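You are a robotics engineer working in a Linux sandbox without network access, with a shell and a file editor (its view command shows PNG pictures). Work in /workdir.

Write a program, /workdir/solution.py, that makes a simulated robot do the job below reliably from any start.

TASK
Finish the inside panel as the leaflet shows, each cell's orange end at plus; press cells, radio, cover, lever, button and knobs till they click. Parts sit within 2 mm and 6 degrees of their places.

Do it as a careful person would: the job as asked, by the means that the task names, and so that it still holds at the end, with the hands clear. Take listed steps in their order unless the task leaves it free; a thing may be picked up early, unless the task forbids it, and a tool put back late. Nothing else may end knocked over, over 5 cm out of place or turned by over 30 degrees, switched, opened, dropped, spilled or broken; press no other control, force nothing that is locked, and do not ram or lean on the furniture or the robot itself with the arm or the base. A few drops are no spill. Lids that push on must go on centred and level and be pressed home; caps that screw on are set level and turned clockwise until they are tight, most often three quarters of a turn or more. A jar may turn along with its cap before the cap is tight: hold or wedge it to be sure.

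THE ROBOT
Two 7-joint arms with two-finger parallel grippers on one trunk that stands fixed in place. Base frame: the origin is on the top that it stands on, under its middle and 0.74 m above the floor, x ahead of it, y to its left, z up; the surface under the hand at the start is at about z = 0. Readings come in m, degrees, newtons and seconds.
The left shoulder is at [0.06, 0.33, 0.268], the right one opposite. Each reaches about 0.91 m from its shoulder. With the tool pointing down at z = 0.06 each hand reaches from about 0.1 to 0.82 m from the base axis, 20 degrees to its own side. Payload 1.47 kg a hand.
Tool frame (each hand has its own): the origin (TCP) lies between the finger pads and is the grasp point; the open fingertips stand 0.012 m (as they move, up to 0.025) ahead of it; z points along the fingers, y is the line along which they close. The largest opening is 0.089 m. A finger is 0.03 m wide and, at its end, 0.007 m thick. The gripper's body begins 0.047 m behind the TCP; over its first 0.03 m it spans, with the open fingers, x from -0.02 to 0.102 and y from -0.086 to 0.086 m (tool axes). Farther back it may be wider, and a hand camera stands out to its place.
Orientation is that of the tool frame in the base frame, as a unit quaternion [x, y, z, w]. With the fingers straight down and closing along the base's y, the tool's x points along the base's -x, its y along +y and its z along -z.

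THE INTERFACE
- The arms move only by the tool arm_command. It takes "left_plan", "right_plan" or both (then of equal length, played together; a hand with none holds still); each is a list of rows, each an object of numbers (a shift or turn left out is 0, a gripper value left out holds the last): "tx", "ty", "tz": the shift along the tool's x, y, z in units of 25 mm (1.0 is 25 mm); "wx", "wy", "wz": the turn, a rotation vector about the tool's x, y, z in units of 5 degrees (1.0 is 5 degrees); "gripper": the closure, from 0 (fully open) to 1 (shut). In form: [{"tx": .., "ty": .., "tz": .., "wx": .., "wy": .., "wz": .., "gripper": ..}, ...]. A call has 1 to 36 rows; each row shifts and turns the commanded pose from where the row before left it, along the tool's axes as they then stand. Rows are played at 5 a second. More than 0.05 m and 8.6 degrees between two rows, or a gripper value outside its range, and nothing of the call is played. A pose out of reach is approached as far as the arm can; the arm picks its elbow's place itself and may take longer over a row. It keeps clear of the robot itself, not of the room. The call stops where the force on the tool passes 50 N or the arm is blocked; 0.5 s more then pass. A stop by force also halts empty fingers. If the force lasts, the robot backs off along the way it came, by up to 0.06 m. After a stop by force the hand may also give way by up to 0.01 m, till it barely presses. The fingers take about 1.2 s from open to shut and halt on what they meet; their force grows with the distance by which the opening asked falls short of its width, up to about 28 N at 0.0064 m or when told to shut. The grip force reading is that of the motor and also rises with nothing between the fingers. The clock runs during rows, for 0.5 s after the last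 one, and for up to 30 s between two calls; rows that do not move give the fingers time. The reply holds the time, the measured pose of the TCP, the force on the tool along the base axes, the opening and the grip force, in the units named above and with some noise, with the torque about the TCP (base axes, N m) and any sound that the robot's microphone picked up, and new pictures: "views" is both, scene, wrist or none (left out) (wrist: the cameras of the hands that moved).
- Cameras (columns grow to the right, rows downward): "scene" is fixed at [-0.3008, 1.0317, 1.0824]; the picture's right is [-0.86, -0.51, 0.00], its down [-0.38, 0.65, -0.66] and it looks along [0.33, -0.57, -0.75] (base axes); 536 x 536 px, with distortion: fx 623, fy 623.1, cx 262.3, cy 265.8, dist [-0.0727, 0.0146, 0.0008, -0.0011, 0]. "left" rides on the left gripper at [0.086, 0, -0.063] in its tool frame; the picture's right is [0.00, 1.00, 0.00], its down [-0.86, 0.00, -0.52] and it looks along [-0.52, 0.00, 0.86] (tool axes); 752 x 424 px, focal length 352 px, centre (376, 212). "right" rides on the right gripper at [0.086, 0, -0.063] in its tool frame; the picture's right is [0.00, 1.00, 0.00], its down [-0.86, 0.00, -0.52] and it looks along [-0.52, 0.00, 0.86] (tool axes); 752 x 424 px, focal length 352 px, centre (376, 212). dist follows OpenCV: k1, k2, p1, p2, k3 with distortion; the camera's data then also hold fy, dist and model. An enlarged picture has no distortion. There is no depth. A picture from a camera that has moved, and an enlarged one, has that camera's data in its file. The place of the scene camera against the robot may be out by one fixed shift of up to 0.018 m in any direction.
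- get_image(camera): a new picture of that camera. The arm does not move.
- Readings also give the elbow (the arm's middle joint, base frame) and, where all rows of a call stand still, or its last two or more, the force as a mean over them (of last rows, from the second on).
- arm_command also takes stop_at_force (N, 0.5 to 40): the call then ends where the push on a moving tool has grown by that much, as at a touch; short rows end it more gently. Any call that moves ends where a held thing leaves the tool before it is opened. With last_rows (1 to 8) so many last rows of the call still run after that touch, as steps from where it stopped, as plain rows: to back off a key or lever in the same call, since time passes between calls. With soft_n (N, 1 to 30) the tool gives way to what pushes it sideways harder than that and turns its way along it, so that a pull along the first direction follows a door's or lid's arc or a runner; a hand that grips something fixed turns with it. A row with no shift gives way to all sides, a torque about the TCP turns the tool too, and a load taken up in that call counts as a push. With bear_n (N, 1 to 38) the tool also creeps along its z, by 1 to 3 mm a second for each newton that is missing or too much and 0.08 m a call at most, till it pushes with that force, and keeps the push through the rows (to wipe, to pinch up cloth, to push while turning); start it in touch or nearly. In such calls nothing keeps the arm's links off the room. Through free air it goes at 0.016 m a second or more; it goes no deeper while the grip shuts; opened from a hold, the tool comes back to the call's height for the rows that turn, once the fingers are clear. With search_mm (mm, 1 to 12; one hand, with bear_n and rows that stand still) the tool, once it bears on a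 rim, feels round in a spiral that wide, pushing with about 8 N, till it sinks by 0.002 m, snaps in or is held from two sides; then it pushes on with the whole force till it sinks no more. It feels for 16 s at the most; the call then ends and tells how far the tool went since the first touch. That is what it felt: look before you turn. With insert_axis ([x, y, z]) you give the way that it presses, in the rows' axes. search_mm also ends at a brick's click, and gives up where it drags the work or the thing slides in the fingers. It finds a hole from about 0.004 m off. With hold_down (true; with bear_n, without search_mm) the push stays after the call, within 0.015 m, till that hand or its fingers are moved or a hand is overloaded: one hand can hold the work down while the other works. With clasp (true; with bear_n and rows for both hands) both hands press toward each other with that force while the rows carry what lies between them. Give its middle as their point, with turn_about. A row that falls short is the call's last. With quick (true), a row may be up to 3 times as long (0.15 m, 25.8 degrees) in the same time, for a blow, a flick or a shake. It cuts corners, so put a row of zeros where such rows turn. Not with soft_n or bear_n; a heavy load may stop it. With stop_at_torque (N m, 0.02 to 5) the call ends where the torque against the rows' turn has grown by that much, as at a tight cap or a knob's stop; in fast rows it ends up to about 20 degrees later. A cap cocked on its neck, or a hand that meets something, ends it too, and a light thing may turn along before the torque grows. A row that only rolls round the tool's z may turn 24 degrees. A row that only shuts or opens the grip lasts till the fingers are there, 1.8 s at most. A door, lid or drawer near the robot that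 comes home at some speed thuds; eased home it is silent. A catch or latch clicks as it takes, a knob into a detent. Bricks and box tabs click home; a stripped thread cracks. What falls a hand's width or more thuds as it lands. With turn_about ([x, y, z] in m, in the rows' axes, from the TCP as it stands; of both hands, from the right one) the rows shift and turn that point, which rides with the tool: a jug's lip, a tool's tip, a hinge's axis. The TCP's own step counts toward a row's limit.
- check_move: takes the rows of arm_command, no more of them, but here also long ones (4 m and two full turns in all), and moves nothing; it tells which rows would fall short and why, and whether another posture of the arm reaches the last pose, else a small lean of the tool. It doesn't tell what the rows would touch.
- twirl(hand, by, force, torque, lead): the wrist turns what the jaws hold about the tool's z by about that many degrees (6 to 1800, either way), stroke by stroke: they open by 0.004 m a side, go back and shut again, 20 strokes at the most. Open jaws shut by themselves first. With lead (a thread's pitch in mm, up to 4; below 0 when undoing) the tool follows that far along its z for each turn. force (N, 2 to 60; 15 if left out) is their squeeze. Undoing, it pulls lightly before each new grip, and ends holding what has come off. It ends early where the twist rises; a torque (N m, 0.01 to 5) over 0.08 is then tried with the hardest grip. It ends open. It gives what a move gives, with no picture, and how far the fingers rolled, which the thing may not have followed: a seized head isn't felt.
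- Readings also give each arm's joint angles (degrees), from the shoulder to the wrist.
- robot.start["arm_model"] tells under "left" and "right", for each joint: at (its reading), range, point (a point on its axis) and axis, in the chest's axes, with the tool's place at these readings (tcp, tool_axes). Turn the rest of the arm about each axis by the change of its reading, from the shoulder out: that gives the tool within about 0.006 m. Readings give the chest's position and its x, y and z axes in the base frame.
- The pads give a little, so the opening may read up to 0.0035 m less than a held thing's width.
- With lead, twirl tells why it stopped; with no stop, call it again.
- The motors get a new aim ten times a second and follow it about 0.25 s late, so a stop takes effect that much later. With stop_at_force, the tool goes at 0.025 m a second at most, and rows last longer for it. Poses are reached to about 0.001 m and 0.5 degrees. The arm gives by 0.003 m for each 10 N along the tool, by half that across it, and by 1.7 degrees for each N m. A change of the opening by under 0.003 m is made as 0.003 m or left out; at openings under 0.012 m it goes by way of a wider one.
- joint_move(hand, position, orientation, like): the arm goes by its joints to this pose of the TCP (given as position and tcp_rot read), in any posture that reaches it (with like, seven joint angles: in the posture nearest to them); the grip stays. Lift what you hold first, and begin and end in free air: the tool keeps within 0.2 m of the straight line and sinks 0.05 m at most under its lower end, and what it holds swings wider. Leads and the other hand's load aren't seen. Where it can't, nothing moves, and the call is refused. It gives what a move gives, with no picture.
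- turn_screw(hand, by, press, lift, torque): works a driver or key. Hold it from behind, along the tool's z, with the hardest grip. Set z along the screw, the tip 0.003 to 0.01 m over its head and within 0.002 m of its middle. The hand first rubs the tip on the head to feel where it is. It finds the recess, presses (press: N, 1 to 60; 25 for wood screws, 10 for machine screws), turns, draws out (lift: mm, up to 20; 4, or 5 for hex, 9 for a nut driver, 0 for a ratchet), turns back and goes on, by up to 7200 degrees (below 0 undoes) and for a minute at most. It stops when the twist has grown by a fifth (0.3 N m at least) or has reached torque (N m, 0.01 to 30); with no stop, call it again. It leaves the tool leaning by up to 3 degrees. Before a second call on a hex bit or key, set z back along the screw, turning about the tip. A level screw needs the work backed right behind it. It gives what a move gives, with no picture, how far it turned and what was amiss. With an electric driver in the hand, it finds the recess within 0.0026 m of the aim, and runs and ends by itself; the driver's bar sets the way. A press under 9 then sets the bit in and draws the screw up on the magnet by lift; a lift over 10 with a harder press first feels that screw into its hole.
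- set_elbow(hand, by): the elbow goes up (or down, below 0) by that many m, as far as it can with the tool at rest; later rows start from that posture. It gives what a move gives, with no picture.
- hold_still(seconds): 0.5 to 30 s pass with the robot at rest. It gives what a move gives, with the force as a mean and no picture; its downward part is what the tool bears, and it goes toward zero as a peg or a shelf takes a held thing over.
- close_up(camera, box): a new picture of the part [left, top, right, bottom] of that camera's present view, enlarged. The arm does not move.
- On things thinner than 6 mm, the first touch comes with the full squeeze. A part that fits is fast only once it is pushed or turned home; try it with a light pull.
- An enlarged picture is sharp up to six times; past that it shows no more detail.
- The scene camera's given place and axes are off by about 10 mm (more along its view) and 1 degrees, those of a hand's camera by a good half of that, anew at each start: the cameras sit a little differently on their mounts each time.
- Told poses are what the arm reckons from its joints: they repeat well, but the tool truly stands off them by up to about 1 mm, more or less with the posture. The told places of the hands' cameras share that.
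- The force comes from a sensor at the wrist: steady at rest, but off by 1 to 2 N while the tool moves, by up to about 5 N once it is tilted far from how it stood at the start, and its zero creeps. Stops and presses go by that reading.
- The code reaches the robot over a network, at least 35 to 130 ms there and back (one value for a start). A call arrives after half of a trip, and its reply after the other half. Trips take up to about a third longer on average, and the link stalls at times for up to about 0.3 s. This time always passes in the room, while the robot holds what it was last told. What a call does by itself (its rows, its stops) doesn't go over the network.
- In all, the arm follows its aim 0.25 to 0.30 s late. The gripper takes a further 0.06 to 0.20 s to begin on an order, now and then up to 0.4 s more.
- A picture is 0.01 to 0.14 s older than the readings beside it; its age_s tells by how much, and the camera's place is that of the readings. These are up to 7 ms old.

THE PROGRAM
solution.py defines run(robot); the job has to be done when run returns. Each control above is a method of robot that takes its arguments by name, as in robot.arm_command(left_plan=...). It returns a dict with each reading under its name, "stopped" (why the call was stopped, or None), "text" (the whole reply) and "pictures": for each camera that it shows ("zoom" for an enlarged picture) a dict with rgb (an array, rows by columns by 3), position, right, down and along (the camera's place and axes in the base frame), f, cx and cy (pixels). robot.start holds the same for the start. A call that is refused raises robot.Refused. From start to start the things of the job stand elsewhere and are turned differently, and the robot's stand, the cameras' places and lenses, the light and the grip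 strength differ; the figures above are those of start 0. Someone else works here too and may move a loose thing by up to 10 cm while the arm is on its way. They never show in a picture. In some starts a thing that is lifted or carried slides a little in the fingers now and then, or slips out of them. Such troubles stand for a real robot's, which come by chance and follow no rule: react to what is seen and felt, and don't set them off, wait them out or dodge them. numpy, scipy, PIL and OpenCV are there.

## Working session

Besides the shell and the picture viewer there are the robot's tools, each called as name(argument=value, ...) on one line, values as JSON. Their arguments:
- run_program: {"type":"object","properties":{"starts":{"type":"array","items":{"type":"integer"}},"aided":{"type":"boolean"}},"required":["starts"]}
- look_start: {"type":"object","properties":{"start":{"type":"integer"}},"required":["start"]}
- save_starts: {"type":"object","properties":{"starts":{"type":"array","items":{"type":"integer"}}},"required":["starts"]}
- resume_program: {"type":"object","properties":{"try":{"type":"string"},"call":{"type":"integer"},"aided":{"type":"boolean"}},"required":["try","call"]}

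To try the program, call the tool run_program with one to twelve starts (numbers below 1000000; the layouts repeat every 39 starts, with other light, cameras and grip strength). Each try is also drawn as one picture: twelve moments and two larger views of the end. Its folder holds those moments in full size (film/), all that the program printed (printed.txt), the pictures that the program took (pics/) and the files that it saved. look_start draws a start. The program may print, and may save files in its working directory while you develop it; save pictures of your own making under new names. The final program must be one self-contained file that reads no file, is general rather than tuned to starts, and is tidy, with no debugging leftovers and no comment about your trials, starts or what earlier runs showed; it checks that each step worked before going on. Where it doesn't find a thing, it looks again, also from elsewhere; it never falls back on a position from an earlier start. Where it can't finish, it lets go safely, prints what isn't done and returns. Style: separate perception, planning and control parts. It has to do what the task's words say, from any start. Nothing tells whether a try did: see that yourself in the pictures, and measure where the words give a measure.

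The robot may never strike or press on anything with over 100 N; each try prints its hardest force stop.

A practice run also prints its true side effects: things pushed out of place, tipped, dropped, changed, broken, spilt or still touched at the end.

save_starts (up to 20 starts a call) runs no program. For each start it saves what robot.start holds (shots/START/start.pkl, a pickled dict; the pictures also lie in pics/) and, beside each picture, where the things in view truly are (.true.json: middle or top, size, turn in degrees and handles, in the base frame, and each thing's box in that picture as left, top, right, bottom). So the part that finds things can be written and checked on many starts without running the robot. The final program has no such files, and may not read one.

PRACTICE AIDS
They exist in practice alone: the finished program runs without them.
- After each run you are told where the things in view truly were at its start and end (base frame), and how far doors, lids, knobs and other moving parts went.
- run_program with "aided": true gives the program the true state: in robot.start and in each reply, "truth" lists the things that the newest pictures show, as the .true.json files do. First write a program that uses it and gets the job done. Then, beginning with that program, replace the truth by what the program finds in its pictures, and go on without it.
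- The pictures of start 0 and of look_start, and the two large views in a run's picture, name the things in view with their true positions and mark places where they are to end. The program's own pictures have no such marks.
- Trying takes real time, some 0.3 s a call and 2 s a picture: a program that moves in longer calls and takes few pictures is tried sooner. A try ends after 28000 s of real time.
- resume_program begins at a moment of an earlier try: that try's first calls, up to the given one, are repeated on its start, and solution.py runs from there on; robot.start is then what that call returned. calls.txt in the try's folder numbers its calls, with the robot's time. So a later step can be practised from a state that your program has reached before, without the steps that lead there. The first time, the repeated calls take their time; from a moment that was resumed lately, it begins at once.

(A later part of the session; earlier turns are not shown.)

```bash
cd /workdir && cat src/b3_arm.py src/b4_world.py src/c1_fit.py
```

```text
# ======================================================================================
# Models: the arms
# ======================================================================================

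FOLDED = np.array([0, 0, 0, 180, 0, 0, 0.0])

# Chains of balls (x, y, z, radius) round each link of the folded arm, measured from its foot.
LINK_CHAINS = [
    [[(0, 0, 20, 48), (0, 0, 140, 48)], [(-50, 0, 35, 30), (-70, 0, 35, 28)]],
    [[(0, 0, 170, 48), (0, 0, 268, 50), (0, 45, 268, 48)]],
    [[(0, 70, 268, 50), (0, 70, 385, 50), (0, 0, 385, 48)]],
    [[(0, 0, 420, 44), (0, 0, 480, 44), (52, 25, 561, 46), (52, -20, 561, 44)]],
    [[(52, -62, 561, 46), (130, -62, 525, 44), (130, -62, 425, 44), (130, 0, 425, 44)]],
    [[(130, 0, 385, 41), (130, 0, 218, 41)]],
    [[(130, 58, 218, 42), (206, 10, 210, 42), (206, 0, 150, 42)]],
]
# The same for the hand, in the tool frame.
HAND_CHAINS = [
    [(0, 0, -140, 42), (2, 0, -85, 40)], [(2, -35, -72, 32), (2, 35, -72, 32)], [(-42, 0, -103, 28)],
    [(45, 0, -112, 22), (92, 0, -82, 29)],
]


def ball_chain(stations, pitch=24.0):
    stations = np.array(stations, float)
    runs = [np.linspace(a, b, int(norm(b[:3] - a[:3]) / pitch) + 2)[1:] for a, b in zip(stations, stations[1:])]
    return np.concatenate([stations[:1], *runs])


def hand_balls(gap):
    """Balls (x, y, z, radius) that cover the hand, in the tool frame."""
    out, tip = gap / 2, tip_reach(gap)
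    fingers = [(x, side * (out + y), z, radius) for side in (1, -1) for x, y, z, radius in (
        (8, 4, tip - 8, 12), (-8, 4, tip - 8, 12), (0, 6, tip - 26, 19), (0, 12, tip - 48, 21), (0, 22, -62, 24))]
    return np.concatenate([ball_chain(chain) for chain in HAND_CHAINS] + [fingers])


class Arm:
    """Forward and inverse kinematics for many postures at once."""

    def __init__(self, model, chest):
        self.limits = np.array(model['range'], float)
        self.zero = np.array(model['at'], float)
        self.points = carry(chest, np.array(model['point']) * 1000)
        self.axes = unit(np.array(model['axis']) @ chest[:3, :3].T)
        axes = Rotation.from_matrix(np.array(model['tool_axes']).T).as_matrix()
        self.tool_at_zero = chest @ pose(np.array(model['tcp']) * 1000, axes)
        self.foot = self.points[0] * [1, 1, 0]
        self.sense = np.sign(self.axes[0, 2])
        unfold = [inverse(link) @ shift(*self.foot) for link in self.links(FOLDED[None])[0]]
        chains = [(k, ball_chain(chain)) for k, link in enumerate(LINK_CHAINS) for chain in link]
        self.link_of = np.concatenate([[k] * len(balls) for k, balls in chains])
        self.centres = np.concatenate([carry(unfold[k], balls[:, :3]) for k, balls in chains])
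        self.radii = np.concatenate([balls[:, 3] for _, balls in chains])

    def links(self, postures):
        """How each link (the foot first) has moved from the reference posture: (n, 8, 4, 4)."""
        angles = np.radians(postures - self.zero)
        links = np.tile(np.eye(4), (len(postures), 8, 1, 1))
        for k, (axis, point) in enumerate(zip(self.axes, self.points)):
            cross = np.cross(np.eye(3), axis)
            sin, cos = np.sin(angles[:, k, None, None]), np.cos(angles[:, k, None, None])
            joint = links[:, k + 1]
            joint[:, :3, :3] += sin * cross + (1 - cos) * (cross @ cross)
            joint[:, :3, 3] = point - joint[:, :3, :3] @ point
            links[:, k + 1] = links[:, k] @ joint
        return links

    def tool(self, postures):
        return (self.links(np.atleast_2d(postures))[:, 7] @ self.tool_at_zero).reshape(*np.shape(postures)[:-1], 4, 4)

    def balls(self, postures, on_tool):
        """Centres (n, m, 3), radii and link numbers of the balls round the arm and of those on its tool."""
        links = self.links(postures)
        link_of = np.r_[self.link_of, np.full(len(on_tool), 7)]
        centres = np.r_[self.centres, carry(self.tool_at_zero, on_tool[:, :3])]
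        moved = links[:, link_of]
        centres = np.einsum('nmij,mj->nmi', moved[..., :3, :3], centres) + moved[..., :3, 3]
        return centres, np.r_[self.radii, on_tool[:, 3]], link_of

    def solve(self, targets, seeds, rounds=30, relax=0.3):
        """Postures near the seeds for the tool poses, relaxed toward an upright elbow, and whether they reach."""
        q = np.array(seeds, float)
        for count in range(rounds + 1):
            links = self.links(q)
            tools = links[:, 7] @ self.tool_at_zero
            spin = Rotation.from_matrix(targets[..., :3, :3] @ tools[:, :3, :3].transpose(0, 2, 1)).as_rotvec()
            error = np.c_[(targets[..., :3, 3] - tools[:, :3, 3]) / 300, spin]
            if count == rounds:
                return q, (norm(error) < 0.004) & (self.slack(q) > 3)
            axes = np.einsum('nkij,kj->nki', links[:, :7, :3, :3], self.axes)
            points = np.einsum('nkij,kj->nki', links[:, :7, :3, :3], self.points) + links[:, :7, :3, 3]
            columns = np.concatenate([np.cross(axes, tools[:, None, :3, 3] - points) / 300, axes], axis=2)
            rows = columns.transpose(0, 2, 1)
            wish = 3 * (np.clip(q, self.limits[:, 0] + 20, self.limits[:, 1] - 20) - q) - q * [0, 0, 1, 0, 0, 0, 0]
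            wish = np.radians(wish) * relax * (count < rounds - 5)
            effort = np.linalg.solve(rows @ columns + 0.002 * np.eye(6), error[..., None] - rows @ wish[..., None])
            step = np.degrees(wish + (columns @ effort)[..., 0])
            q += step * np.minimum(1, 25 / np.maximum(np.abs(step).max(axis=1, keepdims=True), 1e-9))
            q[:, ::2] = (q[:, ::2] + 180) % 360 - 180
            q[:, 1::2] = np.clip(q[:, 1::2], *self.limits[1::2].T)

    def slack(self, postures):
        """Angle left to the nearest joint limit."""
        return np.minimum(postures - self.limits[:, 0], self.limits[:, 1] - postures).min(axis=-1)
# ======================================================================================
# Models: what is known of the table
# ======================================================================================

@dataclass(eq=False)
class Thing:
    shape: Shape
    pose: np.ndarray
    kind: Kind = None
    seat: np.ndarray = None     # its pose in the housing, once it is home
    leaning: bool = False

    @property
    def middle(self):
        return carry(self.pose, self.shape.middle)

    @property
    def corners(self):
        return carry(self.pose, self.shape.corners)


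class Patch(Thing):
    """Something on the table that isn't yet known: its size, and the share of it that has each hue."""

    def __init__(self, T, size, hues):
        super().__init__(Shape([slab(*size, 0, 32)], spacing=10), T)
        self.size, self.hues = np.sort(size), hues
        self.looks = []         # the directions from which it has been looked at in vain

    @classmethod
    def of(cls, kind, T):
        """Where a part should be that has not been seen there."""
        corners = carry(T, kind.shape.corners)[:, :2].astype(np.float32)
        place, size, angle = cv2.minAreaRect(corners)
        return cls(shift(*place) @ turn(Z, angle), np.maximum(size, 25), {hue: hue == kind.hue for hue in HUES})

    def misfit(self, kind):
        """How unlikely it is to be a part of this kind."""
        size = np.sort(kind.shape.high - kind.shape.low)[1:]
        return norm(np.log((self.size + 4) / (size + 4))) * 3 + sum(
            abs(min(share * 4, 1) - (hue == kind.hue)) for hue, share in self.hues.items())


@dataclass(eq=False)
class Load:
    """A part in the fingers, with its pose in the tool's frame."""
    kind: Kind
    in_tool: np.ndarray
    width: float
    sound: bool = True          # whether it is still held by the faces by which it was taken


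class World:
    def __init__(self, start):
        chest = pose(np.array(start['chest position']) * 1000, np.array(start['chest axes']).T)
        self.arms = {hand: Arm(start['arm_model'][hand], chest) for hand in ('left', 'right')}
        self.things = [Thing(MAST, np.eye(4))] + [Thing(ARM_FOOT, shift(*arm.foot)) for arm in self.arms.values()]
        self.table = None
        self.postures, self.gaps, self.loads = {}, {}, {hand: None for hand in self.arms}

    def besides(self, *things):
        return [thing for thing in self.things if thing not in things]

    def with_shape(self, shape):
        return next((thing for thing in self.things if thing.shape is shape), None)

    @property
    def housing(self):
        return self.with_shape(HOUSING)

    @property
    def patches(self):
        return [thing for thing in self.things if isinstance(thing, Patch)]

    @property
    def furniture(self):
        return [thing for thing in self.besides(*self.patches) if not thing.kind]

    def loose(self, *kinds):
        return [thing for thing in self.things if thing.kind in kinds and thing.seat is None]

    def home(self, *kinds):
        return [thing for thing in self.things if thing.kind in kinds and thing.seat is not None]

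    def place_housing(self, T):
        """Moves the housing with all that is fixed to it."""
        for thing in [self.housing, self.with_shape(FIXTURE)] + self.home(*STEPS):
            thing.pose = T if thing.seat is None else T @ thing.seat


# ======================================================================================
# Perception: pictures and the fitting of shapes to them
# ======================================================================================

class View:
    """A hand camera's picture with the pose of the tool and of the camera (x to the right, y down, z along)."""

    def __init__(self, picture, tcp, mount):
        axes = Rotation.from_matrix(np.array([picture[k] for k in ('right', 'down', 'along')]).T).as_matrix()
        self.tool = pose(tcp, axes @ CAMERA[:3, :3].T)
        self.pose = self.tool @ mount
        self.focal = float(picture['f'])
        self.centre = np.array([picture['cx'], picture['cy']]) - 0.5
        self.rgb = np.asarray(picture['rgb'])
        self.size = np.array(self.rgb.shape[1::-1])
        self.blockers = []

    def tone(self):
        return 255 * (self.rgb.astype(np.float32) / 255) ** 0.7

    def colour(self):
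        """For each pixel, in logarithms: how much bluer than red it is, how poor in green, and how bright."""
        levels = np.log(cv2.GaussianBlur(self.rgb.astype(np.float32), (0, 0), 1.5) + 8)
        return levels @ np.array([[-1, 1, 1 / 3], [0, -2, 1 / 3], [1, 1, 1 / 3]], np.float32)

    def placed(self, T):
        """The same picture as if the camera had this pose, with nothing in the way."""
        view = copy.copy(self)
        view.pose, view.blockers = T, []
        return view

    def window(self, point, pitch, half):
        """A square piece of the view round a point, with one pixel for each pitch mm there."""
        scale = self.depth(point) / self.focal / pitch
        view, offset = copy.copy(self), half - scale * self.project(point)
        view.focal, view.centre, view.size = scale * self.focal, scale * self.centre + offset, np.full(2, 2 * half + 1)
        for layer in ('tone', 'foreign'):
            smooth = cv2.GaussianBlur(getattr(self, layer), (0, 0), 0.4 / scale)
            setattr(view, layer, cv2.warpAffine(smooth, np.c_[scale * np.eye(2), offset], view.size,
                                                borderMode=cv2.BORDER_REPLICATE))
        return view

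    @property
    def eye(self):
        return self.pose[:3, 3]

    def depth(self, points):
        return (points - self.eye) @ self.pose[:3, 2]

    def project(self, points):
        local = (points - self.eye) @ self.pose[:3, :3]
        return local[..., :2] / np.maximum(local[..., 2:], 1.0) * self.focal + self.centre

    def rays(self, pixels):
        flat = (np.asarray(pixels, float) - self.centre) / self.focal
        return np.concatenate([flat, np.ones_like(flat[..., :1])], axis=-1) @ self.pose[:3, :3].T

    def on_level(self, pixels, z):
        rays = self.rays(pixels)
        return self.eye + rays * ((z - self.eye[2]) / np.minimum(rays[..., 2:], -1e-3))

    def holds(self, pixels, margin=0.0):
        return ((pixels >= margin) & (pixels <= self.size - 1 - margin)).all(axis=-1)

    def blocked(self, points, skin=-0.5):
        """Whether one of the shapes known to be in the picture hides each point."""
        hidden = np.zeros(len(points), bool)
        for shape, T in self.blockers:
            back = inverse(T)
            hidden |= shape.hides(carry(back, points), carry(back, self.eye), skin)
        return hidden

    def cover(self, placed, margin=0.0, shrink=1):
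        """The pixels that the (shape, pose) pairs cover, with a margin in mm, in a picture so many times smaller."""
        mask = np.zeros(self.size[::-1] // shrink, np.uint8)
        for shape, T in placed:
            for solid in shape.solids:
                corners = carry(inverse(self.pose) @ T, solid.corners)
                front, back = corners[corners[:, 2] > 30], corners[corners[:, 2] <= 30, None]
                cuts = front + (back - front) * (front[:, 2:] - 30) / (front[:, 2:] - back[..., 2:])
                corners = np.r_[front, cuts.reshape(-1, 3)]
                if margin:
                    corners = (corners[:, None] + at_height(circle(2 * margin, 8), 0)).reshape(-1, 3)
                if len(corners):
                    pixels = (corners[:, :2] / corners[:, 2:] * self.focal + self.centre + 0.5) / shrink - 0.5
                    cv2.fillConvexPoly(mask, cv2.convexHull((pixels * 4).round().astype(np.int32)), 1, shift=2)
        return mask > 0

    @staticmethod
    def sample(image, pixels):
        grid = pixels.reshape(len(pixels), -1, 2).astype(np.float32)
        values = cv2.remap(image, grid[..., 0], grid[..., 1], cv2.INTER_LINEAR, borderMode=cv2.BORDER_REPLICATE)
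        return values.reshape(*pixels.shape[:-1], *image.shape[2:])

    def edges_near(self, pixels, normals, reach, keep=5):
        """Offsets (pixels along the normals) and weights of the strongest edges near each pixel."""
        offsets = np.arange(-int(reach) - 4, int(reach) + 4.1, 0.5)
        along = normals[:, ::-1] * [1, -1]
        lines = pixels[:, None] + offsets[:, None] * normals[:, None]
        profile = sum(self.sample(self.tone, lines + k * along[:, None]) for k in (-2, -1, 0, 1, 2)) / 5
        slope = 2 * norm(ndimage.gaussian_filter1d(profile, 1.4, axis=1, order=1))
        before, here, after = slope[:, 5:-7], slope[:, 6:-6], slope[:, 7:-5]
        broad = ndimage.minimum_filter1d(slope, 13, axis=1)[:, 6:-6]
        strength = np.where((here > before) & (here >= after), np.maximum(here - broad - 1.0, 0), 0)
        place = offsets[6:-6] + 0.25 * (before - after) / np.minimum(before - 2 * here + after, -1e-6)
        best = np.argsort(-strength, axis=1)[:, :keep]
        strength = np.take_along_axis(strength, best, axis=1)
        return np.take_along_axis(place, best, axis=1), strength / (strength + 3.0)


@dataclass
class Fit:
    pose: np.ndarray
    support: float              # share of the edges in sight that the pictures confirm
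    outline: float              # the same for the outline alone
    length: float               # of the edges in sight, as they appear


def edge_evidence(view, shape, T, frame, reach, most):
    """For the edge points in sight: how they move with the frame, and the picture's edges near them (mm)."""
    index, rim = shape.seen_from(carry(inverse(T), view.eye))
    points = carry(T, shape.points[index])
    usable = np.flatnonzero(view.holds(view.project(points), 4) & (view.depth(points) > 20))
    usable = usable[~view.blocked(points[usable])]
    stride = shape.spacing * max(1, len(usable) / most)
    usable = usable[np.linspace(0, len(usable) - 1, min(most, len(usable))).astype(int)]
    index, rim, points = index[usable], rim[usable], points[usable]
    pixels = view.project(points)
    along = view.project(points + shape.tangents[index] @ T[:3, :3].T * 0.1) - pixels
    scale = view.focal / view.depth(points)
    usable = norm(along) > 0.02 * scale
    if usable.sum() < 6:
        return None
    rim, points, pixels, scale = rim[usable], points[usable], pixels[usable], scale[usable]
    normals, lengths = unit(along[usable])[:, ::-1] * [1, -1], stride * norm(along[usable]) / scale / 0.1
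    motions = [np.broadcast_to(axis, points.shape) for axis in frame[:3, :3].T]
    motions += [np.radians(np.cross(axis, points - frame[:3, 3])) for axis in frame[:3, :3].T]
    rates = np.array([((view.project(points + 0.01 * m) - pixels) * normals).sum(axis=1) for m in motions]).T
    offsets, weights = view.edges_near(pixels, normals, np.clip(reach * np.median(scale), 3, 70))
    return rates * 100 / scale[:, None], offsets / scale[:, None], weights, 1 / scale, rim, lengths


def fit_shape(sights, start, spread, frame=None, reach=3.0, most=400):
    """Moves a shape until its edges lie on those of the pictures.

    sights lists (view, shape) or (view, shape, offset), the offset leading from the fitted pose to the
    shape's pose in that view. spread tells how far the start may be off along and about the frame's axes.
    """
    spread = np.maximum(np.asarray(spread, float), 1e-4)
    local = np.eye(4) if frame is None else inverse(start) @ frame
    random = np.random.default_rng(0)
    T, total = start, np.zeros(6)
    while True:
        found = [edge_evidence(view, shape, (offset[0] if offset else np.eye(4)) @ T,
                               (offset[0] if offset else np.eye(4)) @ T @ local, 1.5 * reach, most)
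                 for view, shape, *offset in sights]
        found = [item for item in found if item]
        if not found:
            return Fit(start, 0.0, 0.0, 0.0)
        rates, offsets, weights, pixel, rim, lengths = (np.concatenate(column) for column in zip(*found))
        fine = np.hypot(0.08, 0.45 * pixel)
        steps = np.zeros((1, 6))
        if reach > 0.5:
            steps = random.normal(size=(400, 6)) * spread
            motion = np.sqrt(((steps @ rates.T) ** 2).mean(axis=1))
            steps *= np.minimum(1, random.uniform(0.1, 0.8, 400) * reach / np.maximum(motion, 1e-6))[:, None]
            steps[0] = 0
        for width, count in zip(np.geomspace(max(reach / 4, 0.1), max(reach / 12, 0.05), 7), (24, 16, 12, 8, 6, 4, 1)):
            sigma = np.maximum(width, fine)
            error = offsets - (steps @ rates.T)[..., None]
            near = weights * np.exp(-0.5 * (error / sigma[:, None]) ** 2)
            merit = near.max(axis=2).sum(axis=1) - 1.5 * (((total + steps) / spread) ** 2).sum(axis=1)
            best = np.argsort(-merit)[:count]
            steps, error, near = steps[best], error[best], near[best]
            share = near.max(axis=2) / sigma ** 2
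            pull = (near ** 3 * error).sum(axis=2) / np.maximum((near ** 3).sum(axis=2), 1e-30)
            information = (rates.T * share[:, None]) @ rates / 3
            gradient = (share * pull) @ rates / 3 - (total + steps) / spread ** 2
            steps = steps + np.linalg.solve(information + np.diag(spread ** -2), gradient[..., None])[..., 0]
        T = T @ local @ twist(steps[0]) @ inverse(local)
        total += steps[0]
        if reach <= 0.35:
            agree = (weights * np.exp(-0.5 * (error[0] / np.hypot(0.15, 1.5 * fine)[:, None]) ** 2)).max(axis=1)
            return Fit(T, agree.mean(), agree[rim].mean() if rim.any() else 0.0, lengths.sum())
        reach = max(reach / 2.2, 0.35)
```

```bash
cd /workdir && cat src/c2_chart.py src/c3_parts.py src/d1_grips.py
```

```text
# ======================================================================================
# Perception: a chart of the table, the furniture on it and the patches that may be parts
# ======================================================================================

MAT_SPREAD, BOARD_SPREAD = np.array([0.13, 0.07, 0.5]), np.array([0.2, 0.16, 0.7])


def find_mount(views, gaps):
    """The camera's true pose on its hand, from pictures of the fingers at several gaps."""
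    sights = [(view.placed(CAMERA), finger_shape(round(gap, 1), True)) for view, gap in zip(views, gaps)]
    fit = max((fit_shape(sights, CAMERA @ shift(0, y, z) @ inverse(CAMERA), (7, 7, 10, 0.7, 0.7, 0.7), CAMERA, 9, 150)
               for y in (-6, 6) for z in (-15, 0, 15)), key=lambda fit: fit.support)
    fit = fit_shape(sights, fit.pose, (2, 2, 2, 0.6, 0.6, 0.6), fit.pose @ CAMERA, 1.5)
    return inverse(fit.pose) @ CAMERA, fit.support


def unlike(view, ground, spread):
    """How far each pixel's colour is from that of the ground around it; under 1 it counts as ground."""
    if ground.sum() < 200:
        return np.full(ground.shape, 9.0)
    colour, ground = view.colour[::4, ::4], ground[::4, ::4]
    usual = background = np.median(colour[ground], axis=0)
    for tolerance in (2.2, 1.0):
        weight = (ground & (norm((colour - background) / spread) < tolerance))[..., None]
        sums = cv2.GaussianBlur(np.dstack([colour * weight, weight]).astype(np.float32), (0, 0), 8 * view.focal / FOCAL)
        background = (sums[..., :3] + 0.002 * usual) / (sums[..., 3:] + 0.002)
    return norm((view.colour - cv2.resize(background, view.size)) / spread)


def foreign(view, furniture):
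    """For each pixel: 0 where it looks like the mat or a board, 1 where it doesn't, NaN where neither is to be seen."""
    placed = [(thing.shape, thing.pose) for thing in furniture]
    boards = view.cover([item for item in placed if item[0] in BOARDS], 3)
    free = ~view.cover([item for item in placed if item[0] not in BOARDS] + view.blockers, 3)
    blue = view.colour[..., 0] > 0.35
    away = unlike(view, free & blue & ~boards, MAT_SPREAD)
    away = np.where(boards, np.minimum(away, unlike(view, free & boards & ~blue, BOARD_SPREAD)), away)
    return np.where(free, np.clip(away - 0.6, 0, 1), np.nan).astype(np.float32)


class Chart:
    """The table from above as some views show it, leaving out what the given things explain."""
    PITCH, CORNER, SIZE = 2.0, np.array([-200, -960]), (510, 960)

    def __init__(self, views, things, level=8.0):
        places = np.stack(np.indices(self.SIZE), axis=-1) * self.PITCH + self.CORNER
        places = np.dstack([places, np.full(self.SIZE, level)])
        self.seen, self.strange = np.zeros(self.SIZE), np.zeros(self.SIZE)
        self.hues = {hue: np.zeros(self.SIZE) for hue in HUES}
        for view in views:
            pixels = view.project(places)
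            strange = view.sample(foreign(view, things), pixels)
            weight = (np.isfinite(strange) & view.holds(pixels, 2)) * unit(view.eye - places)[..., 2] ** 4
            strange = np.nan_to_num(strange) * weight
            self.seen += weight
            self.strange += strange
            for hue, total in self.hues.items():
                total += HUES[hue](view.sample(view.colour, pixels)) * strange
        self.share = self.strange / np.maximum(self.seen, 1e-6)
        self.bare = (self.seen > 0) & (self.share < 0.3)

    def place(self, cells):
        return np.asarray(cells) * self.PITCH + self.CORNER

    def inside(self, outline):
        cells = ((outline - self.CORNER) / self.PITCH).round().astype(np.int32)
        return cv2.fillConvexPoly(np.zeros(self.SIZE, np.uint8), cv2.convexHull(cells[:, ::-1].copy()), 1) > 0

    def table(self):
        """The outline of the mat."""
        regions, _ = ndimage.label(ndimage.binary_opening(self.bare, iterations=4))
        areas = np.bincount(regions.ravel())[1:]
        places = self.place(np.argwhere(np.isin(regions, 1 + np.flatnonzero(areas > 0.1 * areas.max()))))
        return places[ConvexHull(places).vertices]

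    def patches(self, table, keen=False):
        """What may be parts; when keen, fainter and smaller spots count too."""
        strange = (self.share > (0.3 if keen else 0.55)) & ndimage.binary_erosion(self.inside(table), iterations=3)
        strange = ndimage.binary_opening(ndimage.binary_closing(strange), np.ones((2, 2) if keen else (3, 3)))
        regions, count = ndimage.label(strange)
        found = []
        for region in (regions == k for k in range(1, count + 1)):
            if region.sum() * self.PITCH ** 2 > (60 if keen else 110):
                place, size, angle = cv2.minAreaRect(self.place(np.argwhere(region)).astype(np.float32))
                hues = {hue: total[region].sum() / self.strange[region].sum() for hue, total in self.hues.items()}
                found.append(Patch(shift(*place) @ turn(Z, angle), size, hues))
        return found


def best_rectangle(evidence, size, rim=12):
    """Where on the chart a rectangle with evidence inside and none around it lies best."""
    small = cv2.resize(evidence.astype(np.float32), None, fx=0.5, fy=0.5, interpolation=cv2.INTER_AREA)
    pitch, best = 2 * Chart.PITCH, (-np.inf, None)
    half = int(norm(np.add(size, 2 * rim)) / 2 / pitch) + 1
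    grid = np.stack(np.mgrid[-half:half + 1, -half:half + 1], axis=-1) * pitch
    for angle in range(-90, 90, 3):
        beyond = (np.abs(grid @ turn(Z, angle)[:2, :2]) - np.divide(size, 2)).max(axis=-1)
        inner, ring = beyond < 0, (beyond >= 0) & (beyond < rim)
        border = inner & (beyond > -rim)
        scores = cv2.filter2D(small, -1, inner / inner.sum() + 0.5 * (border / border.sum() - ring / ring.sum()),
                              borderType=cv2.BORDER_CONSTANT)
        cell = np.unravel_index(scores.argmax(), scores.shape)
        if scores[cell] > best[0]:
            best = scores[cell], shift(*(np.multiply(cell, pitch) + Chart.PITCH / 2 + Chart.CORNER)) @ turn(Z, angle)
    return best


def find_furniture(views, known):
    """The table's outline, and those of the easel, the fixture and the two boards that are newly found."""
    chart = Chart(views, known, level=5)
    table = chart.table()
    evidence = np.where(chart.inside(table), np.where(chart.seen > 0, 2 * chart.share - 1, 0), -0.2)
    things = []
    for shape, height in ((EASEL, 0), (FIXTURE, HOUSING_TOP), (PARTS_BOARD, 0), (CELL_BOARD, 0)):
        if any(thing.shape is shape for thing in known):
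            continue
        score, T = best_rectangle(evidence, (shape.high - shape.low)[:2])
        fits = []
        for angle in (0, 180):
            start = T @ turn(Z, angle) @ shift(*-shape.middle[:2], height)
            if shape is not EASEL or start[0, 0] > 0:
                sights = [(view, HOUSING if shape is FIXTURE else shape) for view in views]
                fits.append(fit_shape(sights, start, (6, 6, 0.5, 0.1, 0.1, 2), reach=10))
        fit = max(fits, key=lambda fit: fit.support)
        if score > 0.8:
            things += [Thing(shape, fit.pose)] + [Thing(HOUSING, fit.pose)] * (shape is FIXTURE)
            evidence[chart.inside(carry(fit.pose, shape.corners)[:, :2])] = -1
    return table, things
# ======================================================================================
# Perception: which part lies at a place, and how
# ======================================================================================

@functools.cache
def resting_poses(kind):
    """The ways in which a part can lie on a level surface, each with its middle over the origin."""
    corners = kind.shape.corners - kind.filling.mean(axis=0)
    faces = ConvexHull(corners).equations
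    downs, poses = [], []
    for *down, offset in faces[np.argsort(-faces[:, 3])]:
        T = pose(rotation=Rotation.align_vectors([-Z], [down])[0].as_matrix())
        tipped = unit(at_height(circle(0.1, 12), -1)) @ T[:3, :3]
        stable = (corners @ tipped.T).max(axis=0).min() > 0.02 - offset
        if stable and all((carry(kind.turns, down) @ other).max() < 0.94 for other in downs):
            downs.append(down)
            poses.append(shift(*-carry(T, kind.shape.middle)[:2], -carry(T, kind.shape.corners)[:, 2].min()) @ T)
    return poses


def ring_round(mask, width):
    return (cv2.dilate(mask.astype(np.uint8), np.ones((2 * width + 1,) * 2)) > 0) & ~mask


def evidence_picture(view):
    """Three layers: two for the way in which an edge runs at each pixel, one for whether it is foreign."""
    down, right = np.gradient(cv2.GaussianBlur(view.tone, (0, 0), 0.9), axis=(0, 1))
    doubled = np.dstack([(down ** 2 - right ** 2).sum(axis=2), -2 * (down * right).sum(axis=2)])
    slope = np.sqrt(norm(doubled))
    plain = slope / (slope + 5) * ~view.cover([item for item in view.blockers if item[0] not in BOARDS], 1)
    layers = np.dstack([unit(doubled) * plain[..., None], np.nan_to_num(view.foreign, nan=0.5)])
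    return cv2.GaussianBlur(layers.astype(np.float32), (0, 0), 1.8)


def template(view, shape, T):
    """What the evidence picture should show of a shape at this pose."""
    index, rim = shape.seen_from(carry(inverse(T), view.eye))
    points = carry(T, shape.points[index])
    pixels = view.project(points)
    x, y = ((view.project(points + shape.tangents[index] @ T[:3, :3].T * 0.1) - pixels) * (1 + rim[:, None])).T
    lengths = np.hypot(x, y) + 1e-9
    layers = np.zeros((*view.size[::-1], 3), np.float32)
    columns, rows = np.clip(pixels.round().astype(int), 0, view.size - 1).T
    np.add.at(layers[..., :2], (rows, columns), np.c_[x * x - y * y, 2 * x * y] / lengths[:, None] / lengths.sum())
    inside = view.cover([(shape, T)])
    ring = ring_round(inside, 4)
    layers[..., 2] = 0.5 * (inside / inside.sum() - ring / ring.sum())
    return layers


def guesses(view, kind, place, reach):
    """Rough poses for a part that rests within reach of a place, the likeliest first."""
    pitch = kind.shape.radius / 40
    slack = int(reach / pitch)
    near = view.window(place + 10 * Z, pitch, 54)
    picture = evidence_picture(view.window(place + 10 * Z, pitch, 54 + slack))
    found = []
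    for rest in resting_poses(kind):
        middle = near.on_level(near.size // 2, place[2] + carry(rest, kind.shape.middle)[2])
        period = 360 // kind.order if abs(rest[2, :3] @ kind.axis) > 0.99 else 360
        trials = []
        for yaw in range(0, period, 10):
            T = shift(*middle[:2], place[2]) @ turn(Z, yaw) @ rest
            _, score, _, corner = cv2.minMaxLoc(cv2.matchTemplate(picture, template(near, kind.shape, T), cv2.TM_CCORR))
            trials.append((score, yaw, shift(*near.on_level(near.size // 2 + corner - slack, middle[2]) - middle) @ T))
        for handicap in (0, 0.05, 0.1):
            if trials:
                score, yaw, T = max(trials, key=lambda trial: trial[0])
                found.append((score - handicap, T))
                trials = [trial for trial in trials if 25 < (trial[1] - yaw) % period < period - 25]
    return [T for _, T in sorted(found, key=lambda guess: -guess[0])]


def badge_evidence(view, kind, T):
    """Up to 1 each for seeing the part's badge where the pose has it and for missing it at the other end."""
    total = 0.0
    for sign, end in ((1, T), (-1, T @ kind.badge.flip)):
        points = carry(end, kind.badge.points)
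        seen = view.holds(view.project(points)) & ~view.blocked(points, 0.5)
        seen &= ~kind.shape.hides(carry(inverse(T), points), carry(inverse(T), view.eye), -0.02)
        pixels = view.project(points[seen])
        if seen.mean() > 0.2 and np.linalg.eigvalsh(np.cov(pixels.T))[0] > 2:
            colour = view.sample(view.colour, pixels)
            shown = 5 * (HUES[kind.badge.hue](colour).mean() if kind.badge.hue else norm(colour[:, ::2].std(axis=0)))
            total += sign * np.clip(2 * shown - 1, -1, 1)
    return total


def standing_out(view, kind, T):
    """Up to 0.25 where the pose covers what is foreign; less for each hue that the part shouldn't or should have."""
    inside = view.cover([(kind.shape, T)])
    ring = ring_round(inside, int(3 * view.focal / view.depth(T[:3, 3])) + 1)
    within, around = (np.r_[view.foreign[mask & np.isfinite(view.foreign)], [0.5] * 50].mean() for mask in (inside, ring))
    colour = view.colour[inside & ~view.cover(view.blockers)]
    shares = {hue: test(colour).sum() / max(len(colour), 1) for hue, test in HUES.items()}
    wrong = sum(share < 0.08 if hue == kind.hue else hue != 'blue' and share > 0.15 for hue, share in shares.items())
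    return 0.25 * (within - around) - 0.3 * wrong


@dataclass
class Match:
    kind: Kind
    pose: np.ndarray
    quality: float              # above GOOD_MATCH for a part that is really there
    weight: float               # grows with how much of the picture the part explains
    leaning: bool = False


GOOD_MATCH = 0.6


def match(view, kind, start, spread, reach):
    fit = fit_shape([(view, kind.shape)], start, spread, shift(*carry(start, kind.shape.middle)), reach, most=250)
    if not fit.length:
        return Match(kind, start, 0.0, 0.0)
    points = carry(fit.pose, kind.shape.points[kind.shape.seen_from(carry(inverse(fit.pose), view.eye))[0]])
    in_sight = (view.holds(view.project(points)) & ~view.blocked(points)).mean()
    quality = ((fit.support + fit.outline) / 2 + standing_out(view, kind, fit.pose)) * min(1, in_sight / 0.4)
    return Match(kind, fit.pose, quality, np.sqrt(fit.length) * (quality - 0.35))


def level_at(furniture, places):
    """Height of the mat, board, fixture or housing at each place."""
    return np.max([thing.shape.solids[0].roof(thing.pose, places) for thing in furniture
                   if thing.shape in (*BOARDS, FIXTURE, HOUSING)], axis=0, initial=0)


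def settled(view, found, furniture):
    """A rough match made exact: the part rests on the level under it, unless it plainly leans on something."""
    kind, corners = found.kind, carry(found.pose, found.kind.shape.corners)
    low, middle = corners[:, 2].min(), carry(found.pose, kind.shape.middle)
    level = np.median(level_at(furniture, corners[corners[:, 2] < low + 1, :2]))
    start = shift(*view.on_level(view.project(middle), middle[2] + level - low) - middle) @ found.pose
    lying = match(view, kind, start, (1, 1, 0.2, 0.3, 0.3, 2), 1.5)
    leaning = match(view, kind, start, (2, 2, 2, 6, 6, 4), kind.shape.radius / 6)
    leaning = match(view, kind, leaning.pose, (1, 1, 1, 3, 3, 2), 2)
    tilted = tilt_of((leaning.pose @ inverse(start))[:3, 2]) > 2
    return replace(leaning, leaning=True) if tilted and leaning.quality > lying.quality + 0.04 else lying


def recognise(view, patch, kinds, furniture):
    """The best match for one of the kinds at a patch, or None."""
    place = np.r_[patch.pose[:2, 3], level_at(furniture, patch.pose[None, :2, 3])]
    rough = [match(view, kind, T, (2, 2, 0.3, 0.3, 0.3, 5), kind.shape.radius / 8) for kind in kinds
             for T in guesses(view, kind, place, 10 + abs(kind.shape.radius - norm(patch.size) / 2))[:7]]
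    exact = [settled(view, found, furniture) for found in sorted(rough, key=lambda found: -found.weight)[:3]]
    return max((found for found in exact if found.quality > GOOD_MATCH), key=lambda found: found.weight, default=None)


def right_way_round(view, found):
    """The match, turned end for end if the badge says so; None if the view doesn't tell."""
    if not found.kind.badge:
        return found
    evidence = badge_evidence(view, found.kind, found.pose)
    if abs(evidence) < 0.4:
        return None
    turned = found.pose @ (found.kind.badge.flip if evidence < 0 else np.eye(4))
    return replace(found, pose=match(view, found.kind, turned, (0.5, 0.5, 0.2, 0.3, 0.3, 1), 1).pose)


def confirm(view, thing):
    """The pose of a loose part as a new view shows it, or None if it is no longer there."""
    spread = (3, 3, 2, 3, 3, 3) if thing.leaning else (3, 3, 0.2, 0.3, 0.3, 3)
    found = match(view, thing.kind, thing.pose, spread, 6)
    turned = thing.kind.badge and badge_evidence(view, thing.kind, found.pose) < -0.4
    return found.pose if found.quality > GOOD_MATCH - 0.08 and not turned else None


def find_in_hand(view, tool, load, slack=1.0):
    """The pose in the tool of a held part, which may have slid or swivelled between the pads."""
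    pads = tool @ shift(z=tip_reach(load.width) - 4)
    sights, start = [(view, load.kind.shape)], tool @ load.in_tool
    held = fit_shape(sights, start, np.array([0.6, 0.3, 0.6, 0.5, 3, 2]) * slack, pads, 2.5 * slack)
    slid = fit_shape(sights, start, (4, 0.3 * slack, 4, 0.5 * slack, 12, 2), pads, 12)
    slid = fit_shape(sights, slid.pose, (1, 0.3, 1, 0.5, 3, 2), pads, 2.5)
    return inverse(tool) @ (slid if slid.support > held.support + 0.1 else held).pose


def find_socket(views, housing, seat, base=None):
    """Where a seat lies, from ever closer views of the housing and of the part that forms its socket, if any."""
    for view, doubt in zip(views, (2.0, 0.7)):
        fit = fit_shape([(view, HOUSING)], housing, np.array([1, 1, 0.1, 0.02, 0.02, 0.2]) * doubt,
                        housing @ shift(y=seat[1, 3]), 2 * doubt)
        housing = fit.pose if fit.support > 0.25 else housing
    if base is None:
        return housing, housing @ seat
    view = copy.copy(views[-1])
    view.blockers = [(shape, T) for shape, T in view.blockers if shape is not base.kind.shape]
    start = housing @ base.seat
    fit = fit_shape([(view, base.shape)], start, (0.5, 0.5, 0.1, 0.1, 0.1, 0.7), housing @ seat, 1.5)
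    return housing, (fit.pose if fit.support > 0.4 else start) @ inverse(base.seat) @ seat
# ======================================================================================
# Planning: the ways to hold a part
# ======================================================================================

@dataclass(eq=False)
class Grip:
    tool: np.ndarray            # the tool's pose in the part's frame
    width: float
    cost: float = 0.0


def grips_on(pinch, body, hub, bite):
    """Every way in which the pads cover enough of the pinch's faces while the hand stays off the body."""
    faces = lattice((-pinch.half[0], 0, -pinch.half[1]), (pinch.half[0], 0, pinch.half[1]), 1.5)
    body, hub = carry(inverse(pinch.frame), body), carry(inverse(pinch.frame), hub)
    beside = np.abs(body[:, 1]) - pinch.width / 2
    for angle in pinch.leans:
        lean = turn(Y, angle)
        face, solid = faces @ lean[:3, :3], body @ lean[:3, :3]
        side = np.abs(face[:, 0]).max() + 16
        asides = [sign * (side - inside) for inside in (7, 12, 20, 32) for sign in (1, -1) if side > inside + 4]
        for aside in [0.0] + asides:
            inset = 15 - np.abs(face[:, 0] - aside)
            under = np.abs(solid[:, 0] - aside) < 17
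            in_plate, in_bar = under & (beside > 0.3) & (beside < 11), under & (beside > 7) & (beside < 18)
            deepest = min(solid[in_plate, 2].min(initial=99) - 0.8, solid[in_bar, 2].min(initial=99) + 5,
                          solid[:, 2].min() + 45)
            if inset.max() < 2:
                continue
            first = face[inset >= 2, 2].min()
            for tip in np.unique(np.minimum(first + bite + np.array([0, 1.2, 2.5, 4, 6, 9, 13, 19]), deepest)):
                covered = np.minimum(inset + 1, tip - face[:, 2])
                patch = face[covered >= 0.25 * bite]
                if covered.max() < bite - 0.1 or (span := norm(np.ptp(patch, axis=0))) < 2:
                    continue
                arm = norm((patch.mean(axis=0) - hub @ lean[:3, :3])[[0, 2]])
                cost = 4 * bite / min(covered.max(), 3 * bite) + 8 / min(span, 20) + 0.06 * (arm + abs(aside))
                tool = pinch.frame @ lean @ shift(aside, 0, tip - tip_reach(pinch.width))
                yield Grip(tool, pinch.width, pinch.cost + cost)
                yield Grip(tool @ turn(Z, 180), pinch.width, pinch.cost + cost)


@functools.cache
def grips_of(kind):
    body = np.r_[kind.filling, kind.shape.points[::3]]
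    hub = kind.axis * (kind.filling.mean(axis=0) @ kind.axis)
    grips = (grip for pinch in kind.pinches for grip in grips_on(pinch, body, hub, kind.bite))
    return sorted(grips, key=lambda grip: grip.cost)


def wider(width, by):
    return min(width + by, FULL_GAP)


def side_by_side(giving, taking):
    """Whether a second hand can come and take the part with its grip, and the first one leave."""
    between = inverse(giving.tool) @ taking.tool
    givers = hand_boxes(giving.width, wider(giving.width, 8))
    fingers, rest = hand_skin(taking.width, wider(taking.width, 8))
    for step, backs in ((23, [(0, 0)]), (2, [(0, 0), (0, 15), (0, 40), (15, 0), (40, 0)])):
        for giver_back, taker_back in backs:
            T = shift(z=giver_back) @ between @ shift(z=-taker_back)
            near, far = carry(T, fingers[::step]), carry(T, rest[::step])
            if (box_distance(givers[0], near) < 3 or box_distance(givers[1], near) < 8
                    or box_distance(givers[0], far) < 8 or box_distance(givers[1], far) < 20):
                return False
    return True
```

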